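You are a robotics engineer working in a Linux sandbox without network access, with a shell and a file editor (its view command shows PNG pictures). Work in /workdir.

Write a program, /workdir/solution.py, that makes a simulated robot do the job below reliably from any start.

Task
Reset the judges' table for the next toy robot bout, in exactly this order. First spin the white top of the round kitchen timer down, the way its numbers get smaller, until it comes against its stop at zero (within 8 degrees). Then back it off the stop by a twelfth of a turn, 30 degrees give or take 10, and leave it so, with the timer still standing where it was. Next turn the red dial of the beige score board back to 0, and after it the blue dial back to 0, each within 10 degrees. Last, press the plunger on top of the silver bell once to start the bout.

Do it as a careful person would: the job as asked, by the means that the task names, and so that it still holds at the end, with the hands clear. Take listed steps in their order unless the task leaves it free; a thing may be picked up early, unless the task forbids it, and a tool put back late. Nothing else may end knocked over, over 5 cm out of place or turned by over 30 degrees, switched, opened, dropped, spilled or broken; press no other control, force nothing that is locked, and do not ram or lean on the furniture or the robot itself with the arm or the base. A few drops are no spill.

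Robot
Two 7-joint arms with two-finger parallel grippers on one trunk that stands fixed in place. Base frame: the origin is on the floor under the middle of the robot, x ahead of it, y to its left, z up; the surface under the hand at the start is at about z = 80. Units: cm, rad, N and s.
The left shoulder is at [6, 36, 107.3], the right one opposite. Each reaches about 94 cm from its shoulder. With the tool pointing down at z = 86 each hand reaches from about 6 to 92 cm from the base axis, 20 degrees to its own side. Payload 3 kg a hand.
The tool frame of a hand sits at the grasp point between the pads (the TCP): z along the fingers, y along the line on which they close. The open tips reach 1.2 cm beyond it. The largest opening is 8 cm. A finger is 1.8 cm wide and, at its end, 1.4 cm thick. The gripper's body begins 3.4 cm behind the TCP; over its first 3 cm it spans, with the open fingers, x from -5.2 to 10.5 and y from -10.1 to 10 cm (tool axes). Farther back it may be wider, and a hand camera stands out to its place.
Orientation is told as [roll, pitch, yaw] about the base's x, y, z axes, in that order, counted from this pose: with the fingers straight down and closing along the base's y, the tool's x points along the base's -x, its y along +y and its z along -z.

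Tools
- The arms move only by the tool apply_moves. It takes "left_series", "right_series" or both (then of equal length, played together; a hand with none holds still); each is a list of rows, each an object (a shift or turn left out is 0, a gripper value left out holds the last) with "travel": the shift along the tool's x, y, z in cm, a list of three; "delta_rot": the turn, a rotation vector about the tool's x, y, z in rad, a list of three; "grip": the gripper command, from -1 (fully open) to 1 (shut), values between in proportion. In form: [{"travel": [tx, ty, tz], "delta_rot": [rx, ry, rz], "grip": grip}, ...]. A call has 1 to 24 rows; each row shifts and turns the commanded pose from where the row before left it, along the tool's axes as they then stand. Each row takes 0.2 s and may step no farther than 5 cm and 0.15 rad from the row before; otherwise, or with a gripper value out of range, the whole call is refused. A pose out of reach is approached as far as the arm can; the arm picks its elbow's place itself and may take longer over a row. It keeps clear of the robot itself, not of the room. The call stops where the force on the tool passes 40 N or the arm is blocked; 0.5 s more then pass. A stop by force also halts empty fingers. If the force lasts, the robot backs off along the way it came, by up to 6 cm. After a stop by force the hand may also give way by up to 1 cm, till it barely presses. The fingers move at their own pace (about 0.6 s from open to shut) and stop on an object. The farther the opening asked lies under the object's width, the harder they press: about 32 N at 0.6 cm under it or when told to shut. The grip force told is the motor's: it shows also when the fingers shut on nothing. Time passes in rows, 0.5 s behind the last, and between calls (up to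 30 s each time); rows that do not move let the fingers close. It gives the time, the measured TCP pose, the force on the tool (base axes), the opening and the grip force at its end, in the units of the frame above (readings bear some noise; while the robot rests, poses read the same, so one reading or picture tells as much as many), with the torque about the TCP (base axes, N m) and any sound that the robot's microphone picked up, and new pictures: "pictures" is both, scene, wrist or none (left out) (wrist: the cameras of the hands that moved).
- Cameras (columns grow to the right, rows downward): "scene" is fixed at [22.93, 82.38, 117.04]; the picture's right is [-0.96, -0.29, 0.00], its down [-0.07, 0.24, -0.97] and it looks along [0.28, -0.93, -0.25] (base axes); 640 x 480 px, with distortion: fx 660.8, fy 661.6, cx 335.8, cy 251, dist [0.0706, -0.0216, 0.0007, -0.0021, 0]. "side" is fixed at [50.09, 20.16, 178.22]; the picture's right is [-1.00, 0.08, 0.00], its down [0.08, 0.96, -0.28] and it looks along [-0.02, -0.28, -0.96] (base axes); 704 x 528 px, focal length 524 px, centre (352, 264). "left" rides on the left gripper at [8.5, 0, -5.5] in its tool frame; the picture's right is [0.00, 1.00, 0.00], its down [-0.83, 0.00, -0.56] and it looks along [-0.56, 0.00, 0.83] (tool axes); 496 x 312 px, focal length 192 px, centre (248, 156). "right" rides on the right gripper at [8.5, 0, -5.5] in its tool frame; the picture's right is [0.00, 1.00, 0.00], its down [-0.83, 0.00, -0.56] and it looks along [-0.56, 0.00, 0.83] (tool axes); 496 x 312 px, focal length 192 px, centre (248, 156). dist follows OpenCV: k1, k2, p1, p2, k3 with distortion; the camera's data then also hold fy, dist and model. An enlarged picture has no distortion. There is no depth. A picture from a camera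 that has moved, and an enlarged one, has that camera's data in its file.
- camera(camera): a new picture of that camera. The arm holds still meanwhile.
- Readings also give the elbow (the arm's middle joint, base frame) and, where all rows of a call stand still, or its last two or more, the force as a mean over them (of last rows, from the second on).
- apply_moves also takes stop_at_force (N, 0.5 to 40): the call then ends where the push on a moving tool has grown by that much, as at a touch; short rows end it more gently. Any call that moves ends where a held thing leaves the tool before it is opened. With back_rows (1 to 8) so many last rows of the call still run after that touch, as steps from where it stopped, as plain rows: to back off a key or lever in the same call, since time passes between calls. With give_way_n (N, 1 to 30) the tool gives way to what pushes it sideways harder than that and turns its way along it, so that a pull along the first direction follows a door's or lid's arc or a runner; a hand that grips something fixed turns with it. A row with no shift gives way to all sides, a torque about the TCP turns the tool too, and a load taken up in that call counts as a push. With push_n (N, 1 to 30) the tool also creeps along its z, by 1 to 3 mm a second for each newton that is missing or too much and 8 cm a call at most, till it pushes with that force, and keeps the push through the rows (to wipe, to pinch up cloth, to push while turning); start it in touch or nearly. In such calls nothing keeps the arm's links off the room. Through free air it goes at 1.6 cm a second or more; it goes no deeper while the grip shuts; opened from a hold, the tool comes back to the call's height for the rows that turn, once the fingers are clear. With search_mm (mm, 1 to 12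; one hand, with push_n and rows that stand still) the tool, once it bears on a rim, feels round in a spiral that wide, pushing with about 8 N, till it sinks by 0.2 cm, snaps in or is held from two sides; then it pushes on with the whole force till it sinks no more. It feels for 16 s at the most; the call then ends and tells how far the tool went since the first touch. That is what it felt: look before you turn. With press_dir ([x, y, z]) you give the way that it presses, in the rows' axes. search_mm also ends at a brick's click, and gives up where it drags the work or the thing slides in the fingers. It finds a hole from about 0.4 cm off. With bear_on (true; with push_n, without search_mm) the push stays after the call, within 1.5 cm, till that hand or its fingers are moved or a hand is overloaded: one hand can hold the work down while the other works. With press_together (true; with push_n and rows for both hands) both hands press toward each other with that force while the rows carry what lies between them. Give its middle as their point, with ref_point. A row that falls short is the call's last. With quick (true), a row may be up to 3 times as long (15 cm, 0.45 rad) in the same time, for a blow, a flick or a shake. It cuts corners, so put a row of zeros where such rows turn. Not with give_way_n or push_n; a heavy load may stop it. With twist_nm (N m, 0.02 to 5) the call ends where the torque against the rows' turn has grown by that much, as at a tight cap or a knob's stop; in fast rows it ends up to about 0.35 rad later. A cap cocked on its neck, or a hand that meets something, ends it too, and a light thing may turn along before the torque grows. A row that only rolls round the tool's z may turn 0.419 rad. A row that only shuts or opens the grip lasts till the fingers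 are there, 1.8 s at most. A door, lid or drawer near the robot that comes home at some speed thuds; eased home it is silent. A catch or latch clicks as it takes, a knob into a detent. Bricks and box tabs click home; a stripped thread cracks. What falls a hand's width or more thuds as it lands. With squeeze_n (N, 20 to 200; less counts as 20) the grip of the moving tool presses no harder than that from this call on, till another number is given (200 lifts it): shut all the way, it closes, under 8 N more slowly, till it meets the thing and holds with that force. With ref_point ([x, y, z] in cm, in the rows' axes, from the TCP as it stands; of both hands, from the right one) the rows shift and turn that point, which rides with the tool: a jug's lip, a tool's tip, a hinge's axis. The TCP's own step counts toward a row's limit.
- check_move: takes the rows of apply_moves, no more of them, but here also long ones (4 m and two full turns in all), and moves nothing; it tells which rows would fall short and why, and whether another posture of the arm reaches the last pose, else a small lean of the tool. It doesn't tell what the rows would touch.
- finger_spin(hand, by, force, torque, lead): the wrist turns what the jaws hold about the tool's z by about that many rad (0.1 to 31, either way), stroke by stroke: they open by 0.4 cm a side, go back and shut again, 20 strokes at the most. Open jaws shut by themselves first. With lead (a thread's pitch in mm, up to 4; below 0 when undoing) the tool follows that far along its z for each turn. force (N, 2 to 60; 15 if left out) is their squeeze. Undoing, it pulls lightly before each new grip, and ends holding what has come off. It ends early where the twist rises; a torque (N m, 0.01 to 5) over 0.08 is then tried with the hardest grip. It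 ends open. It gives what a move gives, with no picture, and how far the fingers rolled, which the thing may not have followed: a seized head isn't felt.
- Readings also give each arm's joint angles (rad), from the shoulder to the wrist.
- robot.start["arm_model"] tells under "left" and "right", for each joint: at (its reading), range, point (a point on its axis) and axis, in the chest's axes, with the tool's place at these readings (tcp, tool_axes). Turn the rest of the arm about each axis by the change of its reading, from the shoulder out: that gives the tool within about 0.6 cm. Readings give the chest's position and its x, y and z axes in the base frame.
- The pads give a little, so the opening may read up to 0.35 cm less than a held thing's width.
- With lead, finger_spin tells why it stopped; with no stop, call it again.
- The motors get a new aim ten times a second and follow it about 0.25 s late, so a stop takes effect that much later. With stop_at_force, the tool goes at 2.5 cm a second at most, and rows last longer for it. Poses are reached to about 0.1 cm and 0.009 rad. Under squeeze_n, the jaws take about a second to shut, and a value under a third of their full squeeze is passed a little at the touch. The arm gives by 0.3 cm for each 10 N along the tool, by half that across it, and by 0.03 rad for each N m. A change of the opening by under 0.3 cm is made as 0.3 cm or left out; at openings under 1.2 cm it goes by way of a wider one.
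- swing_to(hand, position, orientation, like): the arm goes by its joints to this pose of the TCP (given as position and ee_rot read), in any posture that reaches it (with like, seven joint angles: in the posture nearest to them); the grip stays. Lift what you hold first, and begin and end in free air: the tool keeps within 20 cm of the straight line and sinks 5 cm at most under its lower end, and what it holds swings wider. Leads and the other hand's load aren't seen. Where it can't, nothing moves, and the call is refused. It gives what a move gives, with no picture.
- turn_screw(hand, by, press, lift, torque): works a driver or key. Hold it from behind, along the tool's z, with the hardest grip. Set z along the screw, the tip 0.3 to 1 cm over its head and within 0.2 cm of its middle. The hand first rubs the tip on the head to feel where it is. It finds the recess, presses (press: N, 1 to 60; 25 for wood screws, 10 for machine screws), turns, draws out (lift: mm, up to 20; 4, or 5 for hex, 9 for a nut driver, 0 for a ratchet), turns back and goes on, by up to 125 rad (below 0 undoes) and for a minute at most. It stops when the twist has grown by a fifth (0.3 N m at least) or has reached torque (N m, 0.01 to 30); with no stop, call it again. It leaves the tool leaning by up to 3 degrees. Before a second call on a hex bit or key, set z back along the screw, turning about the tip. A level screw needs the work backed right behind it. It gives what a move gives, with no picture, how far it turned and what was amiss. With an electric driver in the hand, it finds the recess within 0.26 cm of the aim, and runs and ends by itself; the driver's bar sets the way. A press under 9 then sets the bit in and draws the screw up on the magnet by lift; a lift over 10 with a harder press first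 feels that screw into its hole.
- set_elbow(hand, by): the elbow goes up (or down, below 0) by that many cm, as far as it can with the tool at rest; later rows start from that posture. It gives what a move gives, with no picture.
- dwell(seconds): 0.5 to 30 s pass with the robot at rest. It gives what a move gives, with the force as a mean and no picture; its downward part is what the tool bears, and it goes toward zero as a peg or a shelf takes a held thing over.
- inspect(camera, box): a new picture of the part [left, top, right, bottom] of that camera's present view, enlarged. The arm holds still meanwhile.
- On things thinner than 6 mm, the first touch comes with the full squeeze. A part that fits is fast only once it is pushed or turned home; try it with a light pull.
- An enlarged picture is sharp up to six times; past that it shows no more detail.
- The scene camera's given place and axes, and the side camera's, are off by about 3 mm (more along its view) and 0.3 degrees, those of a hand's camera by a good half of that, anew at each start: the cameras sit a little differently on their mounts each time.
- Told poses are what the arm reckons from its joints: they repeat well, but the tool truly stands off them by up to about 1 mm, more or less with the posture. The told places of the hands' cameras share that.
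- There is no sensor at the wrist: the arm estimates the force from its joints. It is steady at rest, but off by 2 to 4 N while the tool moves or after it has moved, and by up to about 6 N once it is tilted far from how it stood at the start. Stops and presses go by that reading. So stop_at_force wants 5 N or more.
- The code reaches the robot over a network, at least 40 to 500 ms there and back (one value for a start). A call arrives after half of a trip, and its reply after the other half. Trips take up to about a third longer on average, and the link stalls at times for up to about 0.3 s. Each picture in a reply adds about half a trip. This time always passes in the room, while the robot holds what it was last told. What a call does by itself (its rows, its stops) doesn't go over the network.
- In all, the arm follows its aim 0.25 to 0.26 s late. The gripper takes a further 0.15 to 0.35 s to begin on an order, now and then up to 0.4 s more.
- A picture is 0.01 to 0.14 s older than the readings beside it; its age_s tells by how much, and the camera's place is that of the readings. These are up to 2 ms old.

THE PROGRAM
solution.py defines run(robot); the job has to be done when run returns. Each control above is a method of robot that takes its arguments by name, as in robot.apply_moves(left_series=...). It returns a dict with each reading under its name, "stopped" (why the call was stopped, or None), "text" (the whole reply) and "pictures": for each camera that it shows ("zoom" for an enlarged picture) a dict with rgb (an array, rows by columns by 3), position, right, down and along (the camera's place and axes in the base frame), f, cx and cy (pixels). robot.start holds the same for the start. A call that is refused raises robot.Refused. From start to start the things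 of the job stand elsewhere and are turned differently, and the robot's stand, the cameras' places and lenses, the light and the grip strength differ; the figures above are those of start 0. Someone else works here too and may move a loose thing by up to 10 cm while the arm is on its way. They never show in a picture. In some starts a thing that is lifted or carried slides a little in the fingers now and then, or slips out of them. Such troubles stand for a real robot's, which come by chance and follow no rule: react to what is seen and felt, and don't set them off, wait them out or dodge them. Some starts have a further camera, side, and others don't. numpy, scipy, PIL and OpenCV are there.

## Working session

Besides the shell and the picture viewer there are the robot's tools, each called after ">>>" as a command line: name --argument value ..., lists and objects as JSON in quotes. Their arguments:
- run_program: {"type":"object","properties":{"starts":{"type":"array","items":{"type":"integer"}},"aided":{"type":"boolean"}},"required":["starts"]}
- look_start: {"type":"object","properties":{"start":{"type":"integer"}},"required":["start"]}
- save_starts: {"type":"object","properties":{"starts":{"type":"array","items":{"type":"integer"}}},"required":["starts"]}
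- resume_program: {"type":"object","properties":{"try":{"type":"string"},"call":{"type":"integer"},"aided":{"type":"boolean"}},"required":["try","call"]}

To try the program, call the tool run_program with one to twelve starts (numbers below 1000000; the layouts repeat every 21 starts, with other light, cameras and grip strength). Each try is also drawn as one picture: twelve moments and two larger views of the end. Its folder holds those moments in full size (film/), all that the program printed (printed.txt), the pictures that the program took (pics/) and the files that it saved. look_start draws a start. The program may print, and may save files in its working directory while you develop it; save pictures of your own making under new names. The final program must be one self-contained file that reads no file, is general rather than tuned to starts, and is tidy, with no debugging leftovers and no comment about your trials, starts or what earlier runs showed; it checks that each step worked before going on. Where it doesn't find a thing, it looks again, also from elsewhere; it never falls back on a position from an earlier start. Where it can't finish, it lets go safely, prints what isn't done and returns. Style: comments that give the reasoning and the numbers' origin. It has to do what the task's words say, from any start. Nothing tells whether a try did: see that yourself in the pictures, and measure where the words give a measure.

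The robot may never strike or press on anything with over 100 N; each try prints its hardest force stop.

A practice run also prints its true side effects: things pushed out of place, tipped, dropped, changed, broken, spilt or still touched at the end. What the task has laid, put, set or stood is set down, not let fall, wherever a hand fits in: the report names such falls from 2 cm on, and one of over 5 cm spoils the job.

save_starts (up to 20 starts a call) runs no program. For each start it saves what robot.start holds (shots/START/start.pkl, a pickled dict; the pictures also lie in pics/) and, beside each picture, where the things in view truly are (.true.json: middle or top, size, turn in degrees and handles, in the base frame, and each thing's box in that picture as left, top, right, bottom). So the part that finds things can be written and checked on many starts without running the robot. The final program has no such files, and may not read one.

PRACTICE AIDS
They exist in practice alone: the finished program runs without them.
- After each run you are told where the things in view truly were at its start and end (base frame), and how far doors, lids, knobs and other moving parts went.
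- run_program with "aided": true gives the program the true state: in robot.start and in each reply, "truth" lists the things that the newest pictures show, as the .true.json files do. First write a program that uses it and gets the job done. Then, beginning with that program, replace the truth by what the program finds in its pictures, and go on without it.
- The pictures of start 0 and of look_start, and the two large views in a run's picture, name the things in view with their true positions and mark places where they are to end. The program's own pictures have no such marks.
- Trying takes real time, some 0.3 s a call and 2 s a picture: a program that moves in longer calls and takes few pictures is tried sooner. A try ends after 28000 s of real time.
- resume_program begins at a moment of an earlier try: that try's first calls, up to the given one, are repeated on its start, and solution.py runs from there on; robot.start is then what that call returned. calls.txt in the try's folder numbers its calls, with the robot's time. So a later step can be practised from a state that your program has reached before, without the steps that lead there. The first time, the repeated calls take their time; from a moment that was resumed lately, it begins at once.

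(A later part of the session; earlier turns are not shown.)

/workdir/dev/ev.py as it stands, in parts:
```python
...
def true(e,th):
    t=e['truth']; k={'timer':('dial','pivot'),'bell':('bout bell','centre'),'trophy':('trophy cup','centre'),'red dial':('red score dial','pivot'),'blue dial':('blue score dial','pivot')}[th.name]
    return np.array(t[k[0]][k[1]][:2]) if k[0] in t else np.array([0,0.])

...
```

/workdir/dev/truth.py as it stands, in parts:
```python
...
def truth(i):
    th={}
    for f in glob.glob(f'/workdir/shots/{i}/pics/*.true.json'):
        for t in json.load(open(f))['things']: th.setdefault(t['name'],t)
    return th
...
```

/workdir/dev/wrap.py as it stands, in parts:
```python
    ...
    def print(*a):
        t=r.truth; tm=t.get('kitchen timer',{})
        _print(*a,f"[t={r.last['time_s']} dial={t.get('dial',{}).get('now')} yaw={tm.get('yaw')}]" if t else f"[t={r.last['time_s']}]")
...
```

>>> run_program --starts '[11,15,18,6,4,9,17,10]' --aided true

```text
start 11: the program ran to its end; ended at 153 s after 82 calls; force stops 0; side effects: none; picture: runs/016_start11/film.png
truly, at the start (base frame, cm): dial middle [56.8, -3.2, 84.8], turned to 119.3 degrees (shut 0.0, open 355.0); red score dial middle [63.5, -23.9, 81.7], turned to 80.0 degrees (shut 0.0, open 200.0); blue score dial middle [62.4, -32.9, 81.7], turned to 40.0 degrees (shut 0.0, open 200.0); bell plunger middle [44.9, -19.0, 86.1], slid to -0.0 (shut 0.0, open 0.6); bout bell middle [44.9, -19.0, 82.6], turned -96.0 degrees; kitchen timer middle [56.8, -3.2, 81.7], turned 53.0 degrees; index card middle [77.4, -29.6, 80.0], turned -93.0 degrees
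truly, at the end (base frame, cm): dial middle [57.1, -3.1, 84.8], turned to 29.0 degrees (shut 0.0, open 355.0); red score dial middle [63.2, -23.8, 81.7], turned to -0.0 degrees (shut 0.0, open 200.0); blue score dial middle [62.2, -32.8, 81.7], turned to -0.0 degrees (shut 0.0, open 200.0); bell plunger middle [44.9, -19.0, 86.1], slid to -0.0 (shut 0.0, open 0.6); bout bell middle [44.9, -19.0, 82.6], turned -96.0 degrees; blue armour brick middle [67.0, 21.3, 84.2], turned 4.0 degrees; green flipper toy robot middle [77.7, 59.3, 81.9], turned 19.0 degrees; white flipper toy robot rear wheels middle [67.4, 21.3, 81.1], turned to -0.0 degrees (shut 0.0, open 360.0); white flipper toy robot middle [71.1, 21.6, 81.9], turned 4.0 degrees; grey scoop of the green robot middle [79.3, 59.9, 82.4], turned to -0.0 degrees (shut 0.0, open 70.0); grey scoop of the white robot middle [72.8, 21.7, 82.4], turned to -0.0 degrees (shut 0.0, open 70.0)
truly, parts that move: dial turns from 0 (shut) to 355 (open) degrees: 119.3 at the start, -0 to 119.3 on the way, 29 at the end; red score dial turns from 0 (shut) to 200 (open) degrees: 80 at the start, -0 to 80 on the way, -0 at the end; blue score dial turns from 0 (shut) to 200 (open) degrees: 40 at the start, -0 to 40 on the way, -0 at the end; bell plunger slides from 0 (shut) to 6 (open) mm: -0 at the start, -0 to 6 on the way, -0 at the end; white flipper toy robot rear wheels turns from 0 (shut) to 360 (open) degrees: -0 at the start, -0 to -0 on the way, -0 at the end; grey scoop of the green robot turns from 0 (shut) to 70 (open) degrees: -0 at the start, -0 to -0 on the way, -0 at the end; grey scoop of the white robot turns from 0 (shut) to 70 (open) degrees: -0 at the start, -0 to -0 on the way, -0 at the end; white flipper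 toy robot front wheels turns from 0 (shut) to 360 (open) degrees: -0 at the start, -0 to -0 on the way, -0 at the end
The timer shows 114.1 degrees. [t=35.3 dial=115.7 yaw=53.0]
    bear_down 20 z85.33 grip 23.5 open 6.14
    spin 121 pitch -0.01 None F22.9 z85.21 None
The timer shows 0.8 degrees. [t=59.6 dial=0.0 yaw=58.0]
    bear_down 21 z85.23 grip 22.9 open 6.14
    spin -37 pitch -0.01 None F20.5 z85.21 None
The timer shows 35.2 degrees. [t=86.4 dial=35.6 yaw=58.0]
The red dial is 81.1 degrees from 0. [t=93.0 dial=35.0 yaw=58.0]
    spin 81 pitch 0.01 None F0.2 z82.73 click, click
The red dial is 1.4 degrees from 0. [t=112.3 dial=33.0 yaw=58.0]
The blue dial is 41.8 degrees from 0. [t=117.2 dial=32.6 yaw=58.0]
    spin 42 pitch -0.00 None F0.0 z82.76 click
The blue dial is 1.3 degrees from 0. [t=136.2 dial=30.7 yaw=58.0]
    bell None 87.05 [-2.4, -0.4, 7.6] 'click'
The table is reset and the bell is rung; the timer is at about 28 degrees. [t=153.2 dial=29.0 yaw=58.0]

start 15: the program ran to its end; ended at 181 s after 96 calls; force stops 0; side effects: none; picture: runs/016_start15/film.png
truly, at the start (base frame, cm): dial middle [41.4, 28.7, 84.8], turned to 119.3 degrees (shut 0.0, open 355.0); red score dial middle [62.9, -11.4, 81.7], turned to 80.0 degrees (shut 0.0, open 200.0); blue score dial middle [62.6, -20.4, 81.7], turned to 40.0 degrees (shut 0.0, open 200.0); bell plunger middle [43.9, -8.2, 86.1], slid to -0.0 (shut 0.0, open 0.6); blue armour brick middle [62.3, 33.9, 84.2], turned 9.0 degrees; white flipper toy robot rear wheels middle [62.7, 34.0, 81.1], turned to -0.0 degrees (shut 0.0, open 360.0); white flipper toy robot middle [66.3, 34.6, 81.9], turned 9.0 degrees; grey scoop of the white robot middle [68.0, 34.8, 82.4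], turned to -0.0 degrees (shut 0.0, open 70.0); kitchen timer middle [41.4, 28.7, 81.7], turned -118.0 degrees; white flipper toy robot front wheels middle [67.0, 34.7, 81.1], turned to -0.0 degrees (shut 0.0, open 360.0); trophy cup middle [55.3, 1.6, 85.3], turned -101.0 degrees; sponge middle [80.3, 37.1, 81.6]; index card middle [77.3, -15.8, 80.0], turned -88.0 degrees; bout bell middle [43.9, -8.2, 82.6], turned -91.0 degrees; ink pad middle [91.7, -19.1, 80.8], turned -91.0 degrees
truly, at the end (base frame, cm): dial middle [41.6, 28.7, 84.8], turned to 27.1 degrees (shut 0.0, open 355.0); red score dial middle [62.6, -11.3, 81.7], turned to 0.1 degrees (shut 0.0, open 200.0); blue score dial middle [62.4, -20.4, 81.7], turned to 0.1 degrees (shut 0.0, open 200.0); bell plunger middle [43.9, -8.2, 86.1], slid to -0.0 (shut 0.0, open 0.6); blue armour brick middle [62.3, 33.9, 84.2], turned 9.0 degrees; kitchen timer middle [41.6, 28.7, 81.7], turned -109.0 degrees; white flipper toy robot rear wheels middle [62.7, 34.0, 81.1], turned to -0.0 degrees (shut 0.0, open 360.0); white flipper toy robot middle [66.3, 34.6, 81.9], turned 9.0 degrees; grey scoop of the white robot middle [68.0, 34.8, 82.4], turned to -0.0 degrees (shut 0.0, open 70.0); white flipper toy robot front wheels middle [67.0, 34.7, 81.1], turned to -0.0 degrees (shut 0.0, open 360.0); green flipper toy robot rear wheels middle [66.1, 71.3, 81.1], turned to -0.0 degrees (shut 0.0, open 360.0); green flipper toy robot middle [69.5, 72.8, 81.9], turned 24.0 degrees; sponge middle [80.3, 37.1, 81.6]
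truly, parts that move: dial turns from 0 (shut) to 355 (open) degrees: 119.3 at the start, -0 to 119.3 on the way, 27.1 at the end; red score dial turns from 0 (shut) to 200 (open) degrees: 80 at the start, -0 to 80 on the way, 0.1 at the end; blue score dial turns from 0 (shut) to 200 (open) degrees: 40 at the start, -0 to 40 on the way, 0.1 at the end; bell plunger slides from 0 (shut) to 6 (open) mm: -0 at the start, -0 to 6 on the way, -0 at the end; white flipper toy robot rear wheels turns from 0 (shut) to 360 (open) degrees: -0 at the start, -0 to -0 on the way, -0 at the end; grey scoop of the white robot turns from 0 (shut) to 70 (open) degrees: -0 at the start, -0 to -0 on the way, -0 at the end; white flipper toy robot front wheels turns from 0 (shut) to 360 (open) degrees: -0 at the start, -0 to -0 on the way, -0 at the end; green flipper toy robot rear wheels turns from 0 (shut) to 360 (open) degrees: -0 at the start, -0 to -0 on the way, -0 at the end
The timer shows 114.6 degrees. [t=50.7 dial=114.2 yaw=-118.0]
    bear_down 22 z85.29 grip 22.0 open 6.08
    spin 121 pitch -0.01 None F15.8 z85.08 None
The timer shows 0.4 degrees. [t=74.3 dial=0.0 yaw=-109.0]
    bear_down 25 z85.26 grip 22.2 open 6.08
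    spin -37 pitch -0.00 None F24.8 z85.19 None
The timer shows 35.2 degrees. [t=94.5 dial=35.7 yaw=-109.0]
The red dial is 80.6 degrees from 0. [t=103.1 dial=34.9 yaw=-109.0]
    spin 40 pitch 0.15 None F1.9 z82.84 click
The red dial is 41.7 degrees from 0. [t=120.1 dial=33.2 yaw=-109.0]
    spin 42 pitch -0.00 None F2.3 z82.71 click
The red dial is 1.4 degrees from 0. [t=139.2 dial=31.3 yaw=-109.0]
The blue dial is 41.4 degrees from 0. [t=144.6 dial=30.7 yaw=-109.0]
    spin 41 pitch -0.00 None F1.6 z82.74 click
The blue dial is 1.3 degrees from 0. [t=163.7 dial=28.8 yaw=-109.0]
    bell None 87.03 [-2.2, -0.9, 8.4] 'click'
The table is reset and the bell is rung; the timer is at about 26 degrees. [t=181.2 dial=27.1 yaw=-109.0]

start 18: the program ran to its end; ended at 203 s after 105 calls; force stops 0; side effects: none; picture: runs/016_start18/film.png
truly, at the start (base frame, cm): dial middle [50.4, 26.9, 84.8], turned to 119.3 degrees (shut 0.0, open 355.0); red score dial middle [70.0, -8.4, 81.7], turned to 80.0 degrees (shut 0.0, open 200.0); blue score dial middle [70.4, -17.4, 81.7], turned to 40.0 degrees (shut 0.0, open 200.0); bell plunger middle [50.9, -6.4, 86.1], slid to -0.0 (shut 0.0, open 0.6); blue armour brick middle [66.4, 36.8, 84.2], turned 13.0 degrees; kitchen timer middle [50.4, 26.9, 81.7], turned -28.0 degrees; white flipper toy robot rear wheels middle [66.8, 36.9, 81.1], turned to -0.0 degrees (shut 0.0, open 360.0); white flipper toy robot middle [70.4, 37.7, 81.9], turned 13.0 degrees; grey scoop of the white robot middle [72.1, 38.1, 82.4], turned to -0.0 degrees (shut 0.0, open 70.0); trophy cup middle [60.6, 4.0, 85.3], turned -97.0 degrees; bout bell middle [50.9, -6.4, 82.6], turned -87.0 degrees; sponge middle [84.2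, 41.2, 81.6]; index card middle [84.7, -11.8, 80.0], turned -84.0 degrees
truly, at the end (base frame, cm): dial middle [50.7, 26.6, 84.8], turned to 27.1 degrees (shut 0.0, open 355.0); red score dial middle [69.8, -8.3, 81.7], turned to -0.0 degrees (shut 0.0, open 200.0); blue score dial middle [70.2, -17.4, 81.7], turned to -0.0 degrees (shut 0.0, open 200.0); bell plunger middle [50.9, -6.4, 86.1], slid to -0.0 (shut 0.0, open 0.6); blue armour brick middle [66.4, 36.8, 84.2], turned 13.0 degrees; kitchen timer middle [50.7, 26.6, 81.7], turned -19.0 degrees; white flipper toy robot rear wheels middle [66.8, 36.9, 81.1], turned to -0.0 degrees (shut 0.0, open 360.0); white flipper toy robot middle [70.4, 37.7, 81.9], turned 13.0 degrees; grey scoop of the white robot middle [72.1, 38.1, 82.4], turned to -0.0 degrees (shut 0.0, open 70.0); green flipper toy robot rear wheels middle [67.8, 74.4, 81.1], turned to -0.0 degrees (shut 0.0, open 360.0)
truly, parts that move: dial turns from 0 (shut) to 355 (open) degrees: 119.3 at the start, -0 to 119.3 on the way, 27.1 at the end; red score dial turns from 0 (shut) to 200 (open) degrees: 80 at the start, -0 to 80 on the way, -0 at the end; blue score dial turns from 0 (shut) to 200 (open) degrees: 40 at the start, -0 to 40 on the way, -0 at the end; bell plunger slides from 0 (shut) to 6 (open) mm: -0 at the start, -0 to 5.9 on the way, -0 at the end; white flipper toy robot rear wheels turns from 0 (shut) to 360 (open) degrees: -0 at the start, -0 to -0 on the way, -0 at the end; grey scoop of the white robot turns from 0 (shut) to 70 (open) degrees: -0 at the start, -0 to -0 on the way, -0 at the end; green flipper toy robot rear wheels turns from 0 (shut) to 360 (open) degrees: -0 at the start, -0 to -0 on the way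, -0 at the end; white flipper toy robot front wheels turns from 0 (shut) to 360 (open) degrees: -0 at the start, -0 to -0 on the way, -0 at the end
The timer shows 114.5 degrees. [t=58.7 dial=113.3 yaw=-28.0]
    bear_down 25 z85.3 grip 24.2 open 6.1
    spin 121 pitch -0.00 None F19.0 z85.15 None
The timer shows 0.8 degrees. [t=85.5 dial=0.0 yaw=-19.0]
    bear_down 25 z85.22 grip 24.8 open 6.1
    spin -37 pitch -0.01 None F25.0 z85.2 None
The timer shows 36.4 degrees. [t=113.2 dial=36.1 yaw=-19.0]
The red dial is 81.3 degrees from 0. [t=122.8 dial=35.1 yaw=-19.0]
    spin 40 pitch 0.42 None F-0.2 z83.02 click
The red dial is 42.2 degrees from 0. [t=139.6 dial=33.4 yaw=-19.0]
    spin 42 pitch 0.01 None F-0.9 z82.74 click
The red dial is 1.6 degrees from 0. [t=158.5 dial=31.5 yaw=-19.0]
The blue dial is 41.9 degrees from 0. [t=164.3 dial=31.0 yaw=-19.0]
    spin 42 pitch 0.00 None F0.0 z82.77 click
The blue dial is 1.4 degrees from 0. [t=184.0 dial=29.0 yaw=-19.0]
    bell None 87.05 [-1.1, -0.5, 4.4] 'click'
The table is reset and the bell is rung; the timer is at about 27 degrees. [t=202.9 dial=27.2 yaw=-19.0]

start 6: the program ran to its end; ended at 161 s after 84 calls; force stops 0; side effects: none; picture: runs/016_start6/film.png
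truly, at the start (base frame, cm): dial middle [39.9, 46.2, 84.8], turned to 119.2 degrees (shut 0.0, open 355.0); red score dial middle [67.7, -1.7, 81.7], turned to 80.0 degrees (shut 0.0, open 200.0); blue score dial middle [68.5, -10.7, 81.7], turned to 40.0 degrees (shut 0.0, open 200.0); bell plunger middle [48.5, -0.7, 86.1], slid to -0.0 (shut 0.0, open 0.6); trophy cup middle [63.1, 24.0, 85.3], turned -94.0 degrees; blue armour brick middle [61.8, 43.3, 84.2], turned 16.0 degrees; white flipper toy robot middle [65.7, 44.4, 81.9], turned 16.0 degrees; grey scoop of the white robot middle [67.4, 44.8, 82.4], turned to -0.0 degrees (shut 0.0, open 70.0); white flipper toy robot rear wheels middle [62.2, 43.4, 81.1], turned to -0.0 degrees (shut 0.0, open 360.0); index card middle [82.5, -4.4, 80.0], turned -81.0 degrees; sponge middle [79.3, 48.5, 81.6]; kitchen timer middle [39.9, 46.2, 81.7], turned 30.0 degrees; bout bell middle [48.5, -0.7, 82.6], turned -84.0 degrees; ink pad middle [97.2, -6.0, 80.8], turned -84.0 degrees; marker pen middle [89.4, 6.8, 80.9], turned -2.0 degrees; rubber stamp middle [94.6, 15.9, 83.8], turned -76.0 degrees
truly, at the end (base frame, cm): dial middle [40.1, 46.2, 84.8], turned to 28.9 degrees (shut 0.0, open 355.0); red score dial middle [67.4, -1.6, 81.7], turned to -0.0 degrees (shut 0.0, open 200.0); blue score dial middle [68.3, -10.7, 81.7], turned to -0.0 degrees (shut 0.0, open 200.0); bell plunger middle [48.5, -0.7, 86.1], slid to -0.0 (shut 0.0, open 0.6); kitchen timer middle [40.1, 46.2, 81.7], turned 37.0 degrees; blue armour brick middle [61.8, 43.3, 84.2], turned 16.0 degrees; white flipper toy robot rear wheels middle [62.2, 43.4, 81.1], turned to -0.0 degrees (shut 0.0, open 360.0); white flipper toy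 robot middle [65.7, 44.4, 81.9], turned 16.0 degrees; grey scoop of the white robot middle [67.4, 44.8, 82.4], turned to -0.0 degrees (shut 0.0, open 70.0); trophy cup middle [63.1, 24.0, 85.3], turned -94.0 degrees; sponge middle [79.3, 48.5, 81.6]
truly, parts that move: dial turns from 0 (shut) to 355 (open) degrees: 119.2 at the start, -0 to 119.2 on the way, 28.9 at the end; red score dial turns from 0 (shut) to 200 (open) degrees: 80 at the start, -0 to 80 on the way, -0 at the end; blue score dial turns from 0 (shut) to 200 (open) degrees: 40 at the start, -0 to 40 on the way, -0 at the end; bell plunger slides from 0 (shut) to 6 (open) mm: -0 at the start, -0 to 6 on the way, -0 at the end; grey scoop of the white robot turns from 0 (shut) to 70 (open) degrees: -0 at the start, -0 to -0 on the way, -0 at the end; white flipper toy robot rear wheels turns from 0 (shut) to 360 (open) degrees: -0 at the start, -0 to -0 on the way, -0 at the end; white flipper toy robot front wheels turns from 0 (shut) to 360 (open) degrees: -0 at the start, -0 to -0 on the way, -0 at the end; kitchen scale tare button slides from 0 (shut) to 2 (open) mm: -0 at the start, -0 to -0 on the way, -0 at the end
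The timer shows 115.2 degrees. [t=48.2 dial=114.4 yaw=30.0]
    bear_down 24 z85.35 grip 21.3 open 6.14
    spin 122 pitch -0.01 None F19.8 z85.22 None
The timer shows 0.7 degrees. [t=70.8 dial=0.0 yaw=37.0]
    bear_down 23 z85.33 grip 22.0 open 6.1
    spin -37 pitch -0.01 None F25.9 z85.31 None
The timer shows 35.6 degrees. [t=90.4 dial=35.9 yaw=37.0]
The red dial is 80.9 degrees from 0. [t=105.2 dial=34.4 yaw=37.0]
    spin 81 pitch -0.00 None F3.0 z82.76 click, click
The red dial is 1.4 degrees from 0. [t=124.1 dial=32.5 yaw=37.0]
The blue dial is 41.6 degrees from 0. [t=126.2 dial=32.3 yaw=37.0]
    spin 42 pitch 0.00 None F0.4 z82.7 click
The blue dial is 1.5 degrees from 0. [t=145.4 dial=30.4 yaw=37.0]
    bell None 87.03 [-1.2, -1.5, 6.4] 'click'
The table is reset and the bell is rung; the timer is at about 29 degrees. [t=160.8 dial=28.9 yaw=37.0]

start 4: the program ran to its end; ended at 177 s after 90 calls; force stops 0; side effects: none; picture: runs/016_start4/film.png
truly, at the start (base frame, cm): dial middle [45.7, 9.9, 84.8], turned to 119.3 degrees (shut 0.0, open 355.0); red score dial middle [63.2, -6.7, 81.7], turned to 80.0 degrees (shut 0.0, open 200.0); blue score dial middle [63.9, -15.7, 81.7], turned to 40.0 degrees (shut 0.0, open 200.0); bell plunger middle [44.0, -5.4, 86.1], slid to -0.0 (shut 0.0, open 0.6); trophy cup middle [59.2, 17.2, 85.3], turned -95.0 degrees; blue armour brick middle [58.0, 38.3, 84.2], turned 15.0 degrees; kitchen timer middle [45.7, 9.9, 81.7], turned 51.0 degrees; white flipper toy robot rear wheels middle [58.4, 38.4, 81.1], turned to -0.0 degrees (shut 0.0, open 360.0); white flipper toy robot middle [62.0, 39.4, 81.9], turned 15.0 degrees; grey scoop of the white robot middle [63.6, 39.8, 82.4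], turned to -0.0 degrees (shut 0.0, open 70.0); white flipper toy robot front wheels middle [62.7, 39.6, 81.1], turned to -0.0 degrees (shut 0.0, open 360.0); sponge middle [75.6, 43.3, 81.6]; bout bell middle [44.0, -5.4, 82.6], turned -85.0 degrees; index card middle [78.0, -9.7, 80.0], turned -82.0 degrees; rubber stamp middle [90.4, 10.4, 83.8], turned -77.0 degrees; marker pen middle [85.1, 1.5, 80.9], turned -3.0 degrees
truly, at the end (base frame, cm): dial middle [46.0, 9.6, 84.8], turned to 26.4 degrees (shut 0.0, open 355.0); red score dial middle [63.0, -6.6, 81.7], turned to -0.0 degrees (shut 0.0, open 200.0); blue score dial middle [63.7, -15.7, 81.7], turned to -0.0 degrees (shut 0.0, open 200.0); bell plunger middle [44.1, -5.4, 86.1], slid to -0.0 (shut 0.0, open 0.6); blue armour brick middle [58.0, 38.3, 84.2], turned 15.0 degrees; white flipper toy robot rear wheels middle [58.4, 38.4, 81.1], turned to -0.0 degrees (shut 0.0, open 360.0); white flipper toy robot middle [62.0, 39.4, 81.9], turned 15.0 degrees; grey scoop of the white robot middle [63.6, 39.8, 82.4], turned to -0.0 degrees (shut 0.0, open 70.0); white flipper toy robot front wheels middle [62.7, 39.6, 81.1], turned to -0.0 degrees (shut 0.0, open 360.0); sponge middle [75.6, 43.3, 81.6]; trophy cup middle [59.2, 17.2, 85.3], turned -95.0 degrees
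truly, parts that move: dial turns from 0 (shut) to 355 (open) degrees: 119.3 at the start, -0 to 119.3 on the way, 26.4 at the end; red score dial turns from 0 (shut) to 200 (open) degrees: 80 at the start, -0 to 80 on the way, -0 at the end; blue score dial turns from 0 (shut) to 200 (open) degrees: 40 at the start, -0 to 40 on the way, -0 at the end; bell plunger slides from 0 (shut) to 6 (open) mm: -0 at the start, -0 to 6 on the way, -0 at the end; white flipper toy robot rear wheels turns from 0 (shut) to 360 (open) degrees: -0 at the start, -0 to -0 on the way, -0 at the end; grey scoop of the white robot turns from 0 (shut) to 70 (open) degrees: -0 at the start, -0 to -0 on the way, -0 at the end; white flipper toy robot front wheels turns from 0 (shut) to 360 (open) degrees: -0 at the start, -0 to -0 on the way, -0 at the end
The timer shows 115.9 degrees. [t=49.1 dial=114.3 yaw=51.0]
    bear_down 26 z85.39 grip 25.1 open 6.1
    spin 123 pitch 0.16 None F22.4 z85.25 None
The timer shows 1.1 degrees. [t=78.7 dial=0.2 yaw=59.0]
    bear_down 23 z85.23 grip 25.7 open 6.12
    spin -36 pitch -0.01 None F20.4 z85.18 None
The timer shows 33.4 degrees. [t=108.7 dial=33.2 yaw=57.0]
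The red dial is 81.0 degrees from 0. [t=125.0 dial=31.6 yaw=57.0]
    spin 81 pitch 0.00 None F2.4 z82.7 click, click
The red dial is 1.3 degrees from 0. [t=143.3 dial=29.7 yaw=57.0]
The blue dial is 41.8 degrees from 0. [t=145.2 dial=29.5 yaw=57.0]
    spin 42 pitch 0.01 None F1.3 z82.73 click
The blue dial is 1.5 degrees from 0. [t=163.2 dial=27.7 yaw=57.0]
    bell None 87.05 [-0.8, -2.7, 7.2] 'click'
The table is reset and the bell is rung; the timer is at about 27 degrees. [t=177.2 dial=26.4 yaw=57.0]

start 9: the program ran to its end; ended at 153 s after 85 calls; force stops 0; side effects: none; picture: runs/016_start9/film.png
truly, at the start (base frame, cm): dial middle [35.4, 29.5, 84.8], turned to 119.3 degrees (shut 0.0, open 355.0); red score dial middle [64.2, -10.4, 81.7], turned to 80.0 degrees (shut 0.0, open 200.0); blue score dial middle [65.0, -19.3, 81.7], turned to 40.0 degrees (shut 0.0, open 200.0); bell plunger middle [45.0, -9.4, 86.1], slid to -0.0 (shut 0.0, open 0.6); bout bell middle [45.0, -9.4, 82.6], turned -84.0 degrees; blue armour brick middle [58.3, 34.6, 84.2], turned 16.0 degrees; grey scoop of the white robot middle [63.9, 36.2, 82.4], turned to -0.0 degrees (shut 0.0, open 70.0); white flipper toy robot middle [62.3, 35.7, 81.9], turned 16.0 degrees; white flipper toy robot front wheels middle [62.9, 35.9, 81.1], turned to -0.0 degrees (shut 0.0, open 360.0); white flipper toy robot rear wheels middle [58.7, 34.7, 81.1], turned to -0.0 degrees (shut 0.0, open 360.0); sponge middle [75.8, 39.9, 81.6]; trophy cup middle [60.6, 5.3, 85.3], turned -94.0 degrees; index card middle [79.0, -13.1, 80.0], turned -81.0 degrees; kitchen timer middle [35.4, 29.5, 81.7], turned -104.0 degrees
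truly, at the end (base frame, cm): dial middle [35.4, 29.6, 84.8], turned to 30.6 degrees (shut 0.0, open 355.0); red score dial middle [63.9, -10.2, 81.7], turned to 0.0 degrees (shut 0.0, open 200.0); blue score dial middle [64.8, -19.3, 81.7], turned to -0.0 degrees (shut 0.0, open 200.0); bell plunger middle [45.0, -9.4, 86.1], slid to -0.0 (shut 0.0, open 0.6); blue armour brick middle [58.3, 34.6, 84.2], turned 16.0 degrees; white flipper toy robot rear wheels middle [58.7, 34.7, 81.1], turned to -0.0 degrees (shut 0.0, open 360.0); white flipper toy robot middle [62.3, 35.7, 81.9], turned 16.0 degrees; grey scoop of the white robot middle [63.9, 36.2, 82.4], turned to -0.0 degrees (shut 0.0, open 70.0); white flipper toy robot front wheels middle [62.9, 35.9, 81.1], turned to -0.0 degrees (shut 0.0, open 360.0); kitchen timer middle [35.4, 29.6, 81.7], turned -96.0 degrees; green flipper toy robot rear wheels middle [57.7, 72.2, 81.1], turned to -0.0 degrees (shut 0.0, open 360.0); sponge middle [75.8, 39.9, 81.6]; green flipper toy robot middle [60.9, 74.1, 81.9], turned 31.0 degrees; grey scoop of the green robot middle [62.4, 74.9, 82.4], turned to -0.0 degrees (shut 0.0, open 70.0); green flipper toy robot front wheels middle [61.5, 74.4, 81.1], turned to -0.0 degrees (shut 0.0, open 360.0)
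truly, parts that move: dial turns from 0 (shut) to 355 (open) degrees: 119.3 at the start, -0 to 119.3 on the way, 30.6 at the end; red score dial turns from 0 (shut) to 200 (open) degrees: 80 at the start, -0 to 80 on the way, 0 at the end; blue score dial turns from 0 (shut) to 200 (open) degrees: 40 at the start, -0 to 40 on the way, -0 at the end; bell plunger slides from 0 (shut) to 6 (open) mm: -0 at the start, -0 to 6 on the way, -0 at the end; grey scoop of the white robot turns from 0 (shut) to 70 (open) degrees: -0 at the start, -0 to -0 on the way, -0 at the end; white flipper toy robot front wheels turns from 0 (shut) to 360 (open) degrees: -0 at the start, -0 to -0 on the way, -0 at the end; white flipper toy robot rear wheels turns from 0 (shut) to 360 (open) degrees: -0 at the start, -0 to -0 on the way, -0 at the end; green flipper toy robot rear wheels turns from 0 (shut) to 360 (open) degrees: -0 at the start, -0 to -0 on the way, -0 at the end
The timer shows 116.4 degrees. [t=44.2 dial=114.8 yaw=-104.0]
    bear_down 26 z85.52 grip 22.9 open 6.12
    spin 123 pitch 0.41 None F22.8 z85.39 None
The timer shows 0.2 degrees. [t=65.4 dial=0.0 yaw=-96.0]
    bear_down 25 z85.55 grip 22.9 open 6.12
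    spin -37 pitch 0.30 None F26.0 z85.53 None
The timer shows 37.4 degrees. [t=84.0 dial=37.5 yaw=-96.0]
The red dial is 81.3 degrees from 0. [t=93.5 dial=36.5 yaw=-96.0]
    spin 81 pitch 0.01 stopped in row 12 (right hand): the torque grew by the amount asked; the commanded pose is now the measured one F1.4 z82.76 click, click
The red dial is 1.5 degrees from 0. [t=113.8 dial=34.5 yaw=-96.0]
The blue dial is 42.0 degrees from 0. [t=119.3 dial=34.0 yaw=-96.0]
    spin 42 pitch 0.00 None F2.6 z82.84 click
The blue dial is 1.6 degrees from 0. [t=137.8 dial=32.1 yaw=-96.0]
    bell None 87.06 [0.1, -0.5, 5.9] 'click'
The table is reset and the bell is rung; the timer is at about 30 degrees. [t=153.4 dial=30.6 yaw=-96.0]

start 17: the program ran to its end; ended at 133 s after 85 calls; force stops 0; side effects: none; picture: runs/016_start17/film.png
truly, at the start (base frame, cm): dial middle [35.7, 45.4, 84.8], turned to 119.3 degrees (shut 0.0, open 355.0); red score dial middle [57.5, -12.7, 81.7], turned to 80.0 degrees (shut 0.0, open 200.0); blue score dial middle [56.4, -21.6, 81.7], turned to 40.0 degrees (shut 0.0, open 200.0); bell plunger middle [38.9, -7.8, 86.1], slid to -0.0 (shut 0.0, open 0.6); blue armour brick middle [60.7, 32.6, 84.2], turned 4.0 degrees; trophy cup middle [58.3, 15.0, 85.3], turned -106.0 degrees; white flipper toy robot middle [64.8, 32.9, 81.9], turned 4.0 degrees; white flipper toy robot rear wheels middle [61.1, 32.6, 81.1], turned to -0.0 degrees (shut 0.0, open 360.0); grey scoop of the white robot middle [66.5, 33.0, 82.4], turned to -0.0 degrees (shut 0.0, open 70.0); white flipper toy robot front wheels middle [65.5, 32.9, 81.1], turned to -0.0 degrees (shut 0.0, open 360.0); index card middle [71.5, -18.3, 80.0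], turned -93.0 degrees; bout bell middle [38.9, -7.8, 82.6], turned -96.0 degrees; sponge middle [78.9, 34.2, 81.6]; kitchen timer middle [35.7, 45.4, 81.7], turned 3.0 degrees; ink pad middle [85.5, -22.8, 80.8], turned -96.0 degrees; marker pen middle [80.5, -8.7, 80.9], turned -14.0 degrees
truly, at the end (base frame, cm): dial middle [35.7, 45.5, 84.8], turned to 30.4 degrees (shut 0.0, open 355.0); red score dial middle [57.2, -12.5, 81.7], turned to 0.0 degrees (shut 0.0, open 200.0); blue score dial middle [56.3, -21.6, 81.7], turned to -0.0 degrees (shut 0.0, open 200.0); bell plunger middle [38.9, -7.8, 86.1], slid to -0.0 (shut 0.0, open 0.6); kitchen timer middle [35.7, 45.5, 81.7], turned 10.0 degrees; blue armour brick middle [60.7, 32.6, 84.2], turned 4.0 degrees; white flipper toy robot rear wheels middle [61.1, 32.6, 81.1], turned to -0.0 degrees (shut 0.0, open 360.0); white flipper toy robot middle [64.8, 32.9, 81.9], turned 4.0 degrees; grey scoop of the white robot middle [66.5, 33.0, 82.4], turned to -0.0 degrees (shut 0.0, open 70.0); white flipper toy robot front wheels middle [65.5, 32.9, 81.1], turned to -0.0 degrees (shut 0.0, open 360.0); blue armour brick middle [67.3, 69.4, 84.2], turned 19.0 degrees; green flipper toy robot rear wheels middle [67.7, 69.5, 81.1], turned to -0.0 degrees (shut 0.0, open 360.0); trophy cup middle [58.3, 15.0, 85.3], turned -106.0 degrees; green flipper toy robot middle [71.2, 70.7, 81.9], turned 19.0 degrees; sponge middle [78.9, 34.2, 81.6]; grey scoop of the green robot middle [72.8, 71.2, 82.4], turned to -0.0 degrees (shut 0.0, open 70.0)
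truly, parts that move: dial turns from 0 (shut) to 355 (open) degrees: 119.3 at the start, -0 to 119.3 on the way, 30.4 at the end; red score dial turns from 0 (shut) to 200 (open) degrees: 80 at the start, -0 to 80 on the way, 0 at the end; blue score dial turns from 0 (shut) to 200 (open) degrees: 40 at the start, -0 to 40 on the way, -0 at the end; bell plunger slides from 0 (shut) to 6 (open) mm: -0 at the start, -0 to 6 on the way, -0 at the end; white flipper toy robot rear wheels turns from 0 (shut) to 360 (open) degrees: -0 at the start, -0 to -0 on the way, -0 at the end; grey scoop of the white robot turns from 0 (shut) to 70 (open) degrees: -0 at the start, -0 to -0 on the way, -0 at the end; white flipper toy robot front wheels turns from 0 (shut) to 360 (open) degrees: -0 at the start, -0 to -0 on the way, -0 at the end; green flipper toy robot rear wheels turns from 0 (shut) to 360 (open) degrees: -0 at the start, -0 to -0 on the way, -0 at the end
The timer shows 115.0 degrees. [t=42.9 dial=115.0 yaw=3.0]
    bear_down 27 z85.51 grip 22.2 open 6.12
    spin 122 pitch 0.29 None F16.7 z85.27 None
The timer shows 0.7 degrees. [t=63.4 dial=0.0 yaw=10.0]
    bear_down 26 z85.57 grip 22.4 open 6.09
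    spin -37 pitch 0.29 None F25.7 z85.49 None
The timer shows 35.1 degrees. [t=80.8 dial=35.6 yaw=10.0]
The red dial is 81.0 degrees from 0. [t=85.3 dial=35.2 yaw=10.0]
    spin 81 pitch 0.00 stopped in row 12 (right hand): the torque grew by the amount asked; the commanded pose is now the measured one F-0.6 z82.79 click, click
The red dial is 1.5 degrees from 0. [t=103.7 dial=33.3 yaw=10.0]
The blue dial is 41.6 degrees from 0. [t=105.3 dial=33.2 yaw=10.0]
    spin 42 pitch 0.00 None F-0.3 z82.71 click
The blue dial is 1.5 degrees from 0. [t=121.4 dial=31.6 yaw=10.0]
    bell None 87.06 [-0.8, -1.1, 7.5] 'click'
The table is reset and the bell is rung; the timer is at about 30 degrees. [t=133.4 dial=30.4 yaw=10.0]

start 10: the program ran to its end; ended at 147 s after 82 calls; force stops 0; side effects: none; picture: runs/016_start10/film.png
truly, at the start (base frame, cm): dial middle [33.3, 2.4, 84.8], turned to 119.3 degrees (shut 0.0, open 355.0); red score dial middle [66.8, -19.0, 81.7], turned to 80.0 degrees (shut 0.0, open 200.0); blue score dial middle [66.4, -28.0, 81.7], turned to 40.0 degrees (shut 0.0, open 200.0); bell plunger middle [47.8, -15.7, 86.1], slid to -0.0 (shut 0.0, open 0.6); trophy cup middle [65.2, -0.3, 85.3], turned -101.0 degrees; blue armour brick middle [66.4, 26.3, 84.2], turned 9.0 degrees; grey scoop of the white robot middle [72.1, 27.2, 82.4], turned to -0.0 degrees (shut 0.0, open 70.0); white flipper toy robot middle [70.5, 27.0, 81.9], turned 9.0 degrees; white flipper toy robot rear wheels middle [66.8, 26.4, 81.1], turned to -0.0 degrees (shut 0.0, open 360.0); white flipper toy robot front wheels middle [71.2, 27.1, 81.1], turned to -0.0 degrees (shut 0.0, open 360.0); bout bell middle [47.8, -15.7, 82.6], turned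 -91.0 degrees; sponge middle [84.4, 29.4, 81.6]; rubber stamp middle [95.6, -4.9, 83.8], turned -83.0 degrees; marker pen middle [89.4, -13.2, 80.9], turned -9.0 degrees; kitchen timer middle [33.3, 2.4, 81.7], turned -3.0 degrees
truly, at the end (base frame, cm): dial middle [33.5, 2.1, 84.8], turned to 24.2 degrees (shut 0.0, open 355.0); red score dial middle [66.5, -18.9, 81.7], turned to 0.1 degrees (shut 0.0, open 200.0); blue score dial middle [66.3, -28.0, 81.7], turned to -0.0 degrees (shut 0.0, open 200.0); bell plunger middle [47.8, -15.7, 86.1], slid to -0.0 (shut 0.0, open 0.6); blue armour brick middle [66.4, 26.3, 84.2], turned 9.0 degrees; white flipper toy robot rear wheels middle [66.8, 26.4, 81.1], turned to -0.0 degrees (shut 0.0, open 360.0); white flipper toy robot middle [70.5, 27.0, 81.9], turned 9.0 degrees; grey scoop of the white robot middle [72.1, 27.2, 82.4], turned to -0.0 degrees (shut 0.0, open 70.0); bout bell middle [47.8, -15.7, 82.6], turned -91.0 degrees; white flipper toy robot front wheels middle [71.2, 27.1, 81.1], turned to -0.0 degrees (shut 0.0, open 360.0)
truly, parts that move: dial turns from 0 (shut) to 355 (open) degrees: 119.3 at the start, -0 to 119.3 on the way, 24.2 at the end; red score dial turns from 0 (shut) to 200 (open) degrees: 80 at the start, -0 to 80 on the way, 0.1 at the end; blue score dial turns from 0 (shut) to 200 (open) degrees: 40 at the start, -0 to 40 on the way, -0 at the end; bell plunger slides from 0 (shut) to 6 (open) mm: -0 at the start, -0 to 6 on the way, -0 at the end; grey scoop of the white robot turns from 0 (shut) to 70 (open) degrees: -0 at the start, -0 to -0 on the way, -0 at the end; white flipper toy robot rear wheels turns from 0 (shut) to 360 (open) degrees: -0 at the start,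 -0 to -0 on the way, -0 at the end; white flipper toy robot front wheels turns from 0 (shut) to 360 (open) degrees: -0 at the start, -0 to -0 on the way, -0 at the end; kitchen scale tare button slides from 0 (shut) to 2 (open) mm: -0 at the start, -0 to -0 on the way, -0 at the end
The timer shows 115.2 degrees. [t=37.2 dial=115.5 yaw=-3.0]
    bear_down 24 z85.32 grip 21.9 open 6.13
    spin 122 pitch 0.00 None F18.1 z85.16 None
The timer shows 0.5 degrees. [t=64.3 dial=0.0 yaw=3.0]
    bear_down 25 z85.29 grip 22.1 open 6.13
    spin -37 pitch 0.01 None F19.3 z85.15 None
The timer shows 31.0 degrees. [t=81.5 dial=30.8 yaw=-1.0]
The red dial is 80.9 degrees from 0. [t=95.1 dial=29.5 yaw=-1.0]
    spin 81 pitch 0.00 None F-2.3 z82.75 click, click
The red dial is 1.4 degrees from 0. [t=112.1 dial=27.8 yaw=-1.0]
The blue dial is 41.7 degrees from 0. [t=114.5 dial=27.5 yaw=-1.0]
    spin 42 pitch 0.00 None F1.3 z82.81 click
The blue dial is 1.4 degrees from 0. [t=132.0 dial=25.8 yaw=-1.0]
    bell None 87.05 [-1.0, -0.3, 6.0] 'click'
The table is reset and the bell is rung; the timer is at about 24 degrees. [t=147.2 dial=24.3 yaw=-1.0]
```

```bash
cd /workdir && cat dev/test_plan.py; cat dev/truth.py; ls dev shots | head -60
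```

```text
import sys,pickle,time; sys.path.insert(0,'dev')
from truth import truth
exec(''.join(open(f'src/{f}.py').read() for f in ('p1_base','p2_vision','p3_arm','p4_job')))
class R: pass
def cols(t,skip):
    c=[Column(np.array(t[n]['centre'][:2]),r,h) for n,r,h in (('dial',3.2,86.1),('bout bell',3.7,86.4)) if n!=skip]
    tr=t.get('trophy cup',dict(centre=[70.1,-11.7],yaw=-106)); cup=np.array(tr['centre'][:2])
    return c+[Column(cup,3.2,90.5)]+[Column(cup+o*direction(tr['yaw']*DEG),0.4,89.7) for o in (-4.8,-4.2,-3.6,3.6,4.2,4.8)]
def show(a,p,o,turns,yaws,c,ref=0):
    t0=time.time()
    try: s=a.plan_sweep(p,o,turns,yaws,c)
    except Trouble: return 'FAIL'
    h=np.vstack([HAND_POINTS,finger_points(o)])
    return f"{a.hand[0]} y{(s[0].yaw-ref)/DEG:4.0f} t{(s[-1].yaw-s[0].yaw)/DEG:4.0f} p{s[0].pitch:5.2f} c{min(9,min(clearance(x,h,c) for x in s)):.1f} {time.time()-t0:.1f}s"
for i in range(21):
    r=R(); r.start=pickle.load(open(f'shots/{i}/start.pkl','rb')); A={h:Arm(r,h) for h in ('left','right')}; t=truth(i)
    arm=lambda p:A['left' if p[1]>=0 else 'right']
    T=at_height(t['dial']['pivot'][:2],85.2); o=[show(arm(T),T,8,[124*DEG,62*DEG,41*DEG],ANY_YAW,cols(t,'dial'))]
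    red,blue=(np.array(t[n+' score dial']['pivot'][:2]) for n in('red','blue')); zero=heading(red-blue)+10*DEG
    for k,d in ((red,80),(blue,40)):
        p=zero-d*DEG; yaws=[(abs(s)/15,p+(s+f)*DEG) for s in range(-30,31,10) for f in (0,180)]
        o.append(show(A['right'],at_height(k,82.75),4,[d*DEG,40*DEG],yaws,cols(t,''),p))
    B=at_height(t['bout bell']['centre'][:2],86.8); o.append(show(arm(B),B,0,[0],ANY_YAW,cols(t,'bout bell')))
    print(f'{i:2}',' | '.join(o))
import json,glob,numpy as np,math
def truth(i):
    th={}
    for f in glob.glob(f'/workdir/shots/{i}/pics/*.true.json'):
        for t in json.load(open(f))['things']: th.setdefault(t['name'],t)
    return th
if __name__=='__main__':
  for i in range(21):
    th=truth(i); r=np.array(th['red score dial']['pivot'][:2]); b=np.array(th['blue score dial']['pivot'][:2])
    l=(r-b)/np.linalg.norm(r-b); u=np.array([l[1],-l[0]]); up=math.degrees(math.atan2(u[1],u[0]))
    f=lambda n:(np.round([(np.array(th[n]['centre'][:2])-r)@u,(np.array(th[n]['centre'][:2])-r)@l],1),round(th[n]['yaw']-up)) if n in th else None
    d=np.linalg.norm(np.array(th['trophy cup']['centre'][:2])-th['dial']['pivot'][:2]) if 'trophy cup' in th else 0
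    print(i,round(np.linalg.norm(r-b),2),round(up,1),'trophy',f('trophy cup'),'timer',f('kitchen timer'),'bell',f('bout bell'),'t-t',round(d,1))
dev:
base.py
collect.py
data.py
ev.py
grid.py
kin.py
m_scene0.png
m_scene1.png
m_side0.png
m_side1.png
rec.py
t.png
t.py
t2.png
t2.py
test_plan.py
test_view.py
truth.py
wrap.py

shots:
0
1
10
11
12
13
14
15
16
17
18
19
2
20
3
4
5
6
7
8
9
```

```bash
cd /workdir && python3 - <<'E'
import json,glob,collections
for s in range(21):
    T={}
    for f in glob.glob(f'shots/{s}/**/*.true.json',recursive=True):
        d=json.load(open(f))
        d=d if isinstance(d,list) else d.get('things',d)
        for x in d: T.setdefault(x['name'],x)
    def p(n):
        x=T.get(n)
        if not x: return '      --      '
        m=x.get('middle') or x.get('top'); return f"({m[0]:5.1f},{m[1]:5.1f})"
    print(s,'tim',p('kitchen timer'),'red',p('red score dial'),'blu',p('blue score dial'),'bell',p('bout bell'),'cup',p('trophy cup'),'wht',p('white flipper toy robot'),T.get('bout bell',{}).get('yaw'))
    if s==0: print(sorted(T))
E
```

```text
Traceback (most recent call last):
  File "<stdin>", line 12, in <module>
  File "<stdin>", line 11, in p
TypeError: 'NoneType' object is not subscriptable
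```

```bash
cd /workdir && python3 dev/truth.py; python3 - <<'E'
import sys; sys.path.insert(0,'dev')
from truth import truth
import numpy as np, math
for i in range(21):
    th=truth(i); r=np.array(th['red score dial']['pivot'][:2]); b=np.array(th['blue score dial']['pivot'][:2])
    l=(r-b)/np.linalg.norm(r-b); u=np.array([l[1],-l[0]])
    f=lambda n:np.round([(np.array(th[n]['centre'][:2])-r)@u,(np.array(th[n]['centre'][:2])-r)@l],1) if n in th else None
    print(i,np.round(r,1),'timer',np.round(th['dial']['pivot'][:2],1),'white',f('white flipper toy robot'),'sponge',f('sponge'))
print({k:(v.get('size'),np.round(v['centre'][2],1)) for k,v in truth(6).items()})
E
```

```text
0 9.11 3.1 trophy (array([-1.8, 30.5]), -100) timer (array([-15.5,  36.9]), -141) bell (array([-18.8,   2.9]), -90) t-t 15.1
1 9.21 3.1 trophy (array([10.3, 12.9]), -100) timer (array([-14.8,  17.9]), 16) bell (array([-18.8,   2.8]), -90) t-t 25.7
2 9.11 2.5 trophy (array([ 1.2, 12.9]), -101) timer (array([-24.8,  25.7]), 116) bell (array([-18.8,   2.9]), -91) t-t 29.0
3 9.14 -5.6 trophy (array([-1.7, 20.4]), -100) timer (array([-23.1,  27.7]), -122) bell (array([-18.8,   3. ]), -90) t-t 22.6
4 9.14 5.0 trophy (array([-1.7, 24.2]), -100) timer (array([-15.8,  18.2]), 46) bell (array([-18.8,   3.1]), -90) t-t 15.3
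5 9.1 1.3 trophy (array([-2.1, 28.4]), -99) timer (array([-30.4,  50.6]), 116) bell (array([-18.8,   2.8]), -89) t-t 36.0
6 9.14 5.6 trophy (array([-1.8, 26.1]), -100) timer (array([-22.7,  50.5]), 24) bell (array([-18.8,   3. ]), -90) t-t 32.1
7 9.14 -5.0 trophy (array([-1.9, 23.1]), -100) timer (array([-27.6,  40.6]), 42) bell (array([-18.8,   2.9]), -90) t-t 31.0
8 9.14 5.6 trophy (array([ 2.8, 12.9]), -100) timer (array([-24.4,  41.3]), 124) bell (array([-18.8,   3. ]), -90) t-t 39.3
9 9.04 5.7 trophy (array([-1.8, 16.1]), -100) timer (array([-24.5,  42.6]), -110) bell (array([-18.8,   3. ]), -90) t-t 34.9
10 9.1 -1.3 trophy (array([-1.7, 18.8]), -100) timer (array([-33.7,  20.8]), -2) bell (array([-18.8,   3. ]), -90) t-t 32.0
11 9.06 -6.3 trophy None timer (array([-8.8, 20. ]), 59) bell (array([-18.8,   2.9]), -90) t-t 0
12 9.14 5.0 trophy (array([ 6.3, 12.9]), -100) timer (array([-26. ,  28.2]), -95) bell (array([-18.8,   3. ]), -90) t-t 35.7
13 9.04 5.1 trophy (array([-1.7, 29.2]), -100) timer (array([-13.6,  29.6]), -52) bell (array([-18.7,   3. ]), -90) t-t 11.9
14 9.1 1.9 trophy (array([-1.6, 20.7]), -101) timer (array([-15.2,  32.3]), 37) bell (array([-18.7,   3.1]), -91) t-t 17.9
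15 9.1 -0.6 trophy (array([-7.4, 13. ]), -100) timer (array([-21.6,  40. ]), -117) bell (array([-18.7,   3.1]), -90) t-t 30.5
16 9.14 5.0 trophy (array([10.5, 12.8]), -100) timer (array([-13.2,  40.3]), -64) bell (array([-18.7,   3. ]), -90) t-t 36.3
17 9.15 -6.3 trophy (array([-2. , 27.6]), -100) timer (array([-27.8,  55.4]), 9) bell (array([-18.8,   2.9]), -90) t-t 37.9
18 9.11 3.1 trophy (array([-8.5, 13. ]), -100) timer (array([-17.4,  36.4]), -31) bell (array([-18.8,   3.1]), -90) t-t 25.1
19 9.11 3.1 trophy (array([-1.8, 18.1]), -100) timer (array([-17.8,  28.6]), -164) bell (array([-18.8,   2.8]), -90) t-t 19.1
20 9.1 -0.6 trophy (array([-1.9,  9.8]), -99) timer (array([-19.6,  38.8]), -178) bell (array([-18.8,   2.9]), -89) t-t 34.0
0 [61.9 -8.4] timer [44.4 27.6] white [ 2.7 46.1] sponge [16.7 49. ]
1 [65.3 -8.2] timer [49.5  8.9] white [ 2.7 46.1] sponge None
2 [62.9 -9.5] timer [37.  15.1] white [ 2.8 46.1] sponge [16.8 48.9]
3 [ 59.4 -16.3] timer [39.1 13.5] white [ 2.9 46.1] sponge [16.9 48.9]
4 [63.  -6.8] timer [45.7  9.9] white [ 3.  46.1] sponge [16.9 48.8]
5 [ 65.4 -14.7] timer [33.9 35.2] white [ 2.4 46.2] sponge [16.3 49.1]
6 [67.5 -1.8] timer [39.9 46.2] white [ 2.8 46.2] sponge [16.7 48.9]
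7 [ 66.6 -16.4] timer [42.7 26.5] white [ 2.6 46.1] sponge [16.6 48.9]
8 [68.8 -4.3] timer [40.5 34.4] white [ 2.8 46.2] sponge None
9 [ 64.  -10.5] timer [35.4 29.5] white [ 2.9 46.1] sponge [16.8 49. ]
10 [ 66.5 -19.1] timer [33.3  2.4] white [ 3.  46.2] sponge [16.8 48.9]
11 [ 63.3 -24. ] timer [56.8 -3.2] white None sponge None
12 [70.8 -5.7] timer [42.4 20.1] white [ 2.9 46.1] sponge [16.7 48.9]
13 [63.9 -8.9] timer [47.7 19.4] white [ 2.9 46.1] sponge [16.8 49. ]
14 [ 68.7 -12.1] timer [52.4 19.7] white [ 3.2 46.1] sponge None
15 [ 62.6 -11.5] timer [41.4 28.7] white [ 3.2 46.1] sponge [17.2 48.8]
16 [63.2 -8.5] timer [46.5 30.5] white [ 3.2 46.1] sponge None
17 [ 57.3 -12.7] timer [35.7 45.4] white [ 2.5 46.1] sponge [16.3 49. ]
18 [69.8 -8.5] timer [50.4 26.9] white [ 3.1 46.1] sponge [17.1 48.8]
19 [ 69.2 -11.5] timer [49.9 16.1] white [ 2.6 46.1] sponge [16.6 49. ]
20 [ 61.6 -17.8] timer [42.4 21.2] white [ 2.5 46.1] sponge [16.4 49.1]
{'dial': (None, np.float64(84.8)), 'red score dial': (None, np.float64(81.7)), 'blue score dial': (None, np.float64(81.7)), 'bell plunger': (None, np.float64(86.1)), 'trophy cup': ([10.3, 6.2, 10.5], np.float64(85.3)), 'blue armour brick': ([1.6, 2.4, 1.1], np.float64(84.2)), 'white flipper toy robot': ([10.2, 7.2, 3.4], np.float64(81.9)), 'grey scoop of the white robot': (None, np.float64(82.4)), 'white flipper toy robot rear wheels': (None, np.float64(81.1)), 'index card': ([12.7, 7.6, 0.0], np.float64(80.0)), 'sponge': (None, np.float64(81.6)), 'kitchen timer': ([6.2, 6.2, 3.4], np.float64(81.7)), 'bout bell': ([8.4, 8.4, 5.2], np.float64(82.6)), 'ink pad': ([11.0, 14.4, 1.6], np.float64(80.8)), 'marker pen': ([13.5, 2.0, 1.8], np.float64(80.9)), 'rubber stamp': ([6.2, 3.0, 7.6], np.float64(83.8))}
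```

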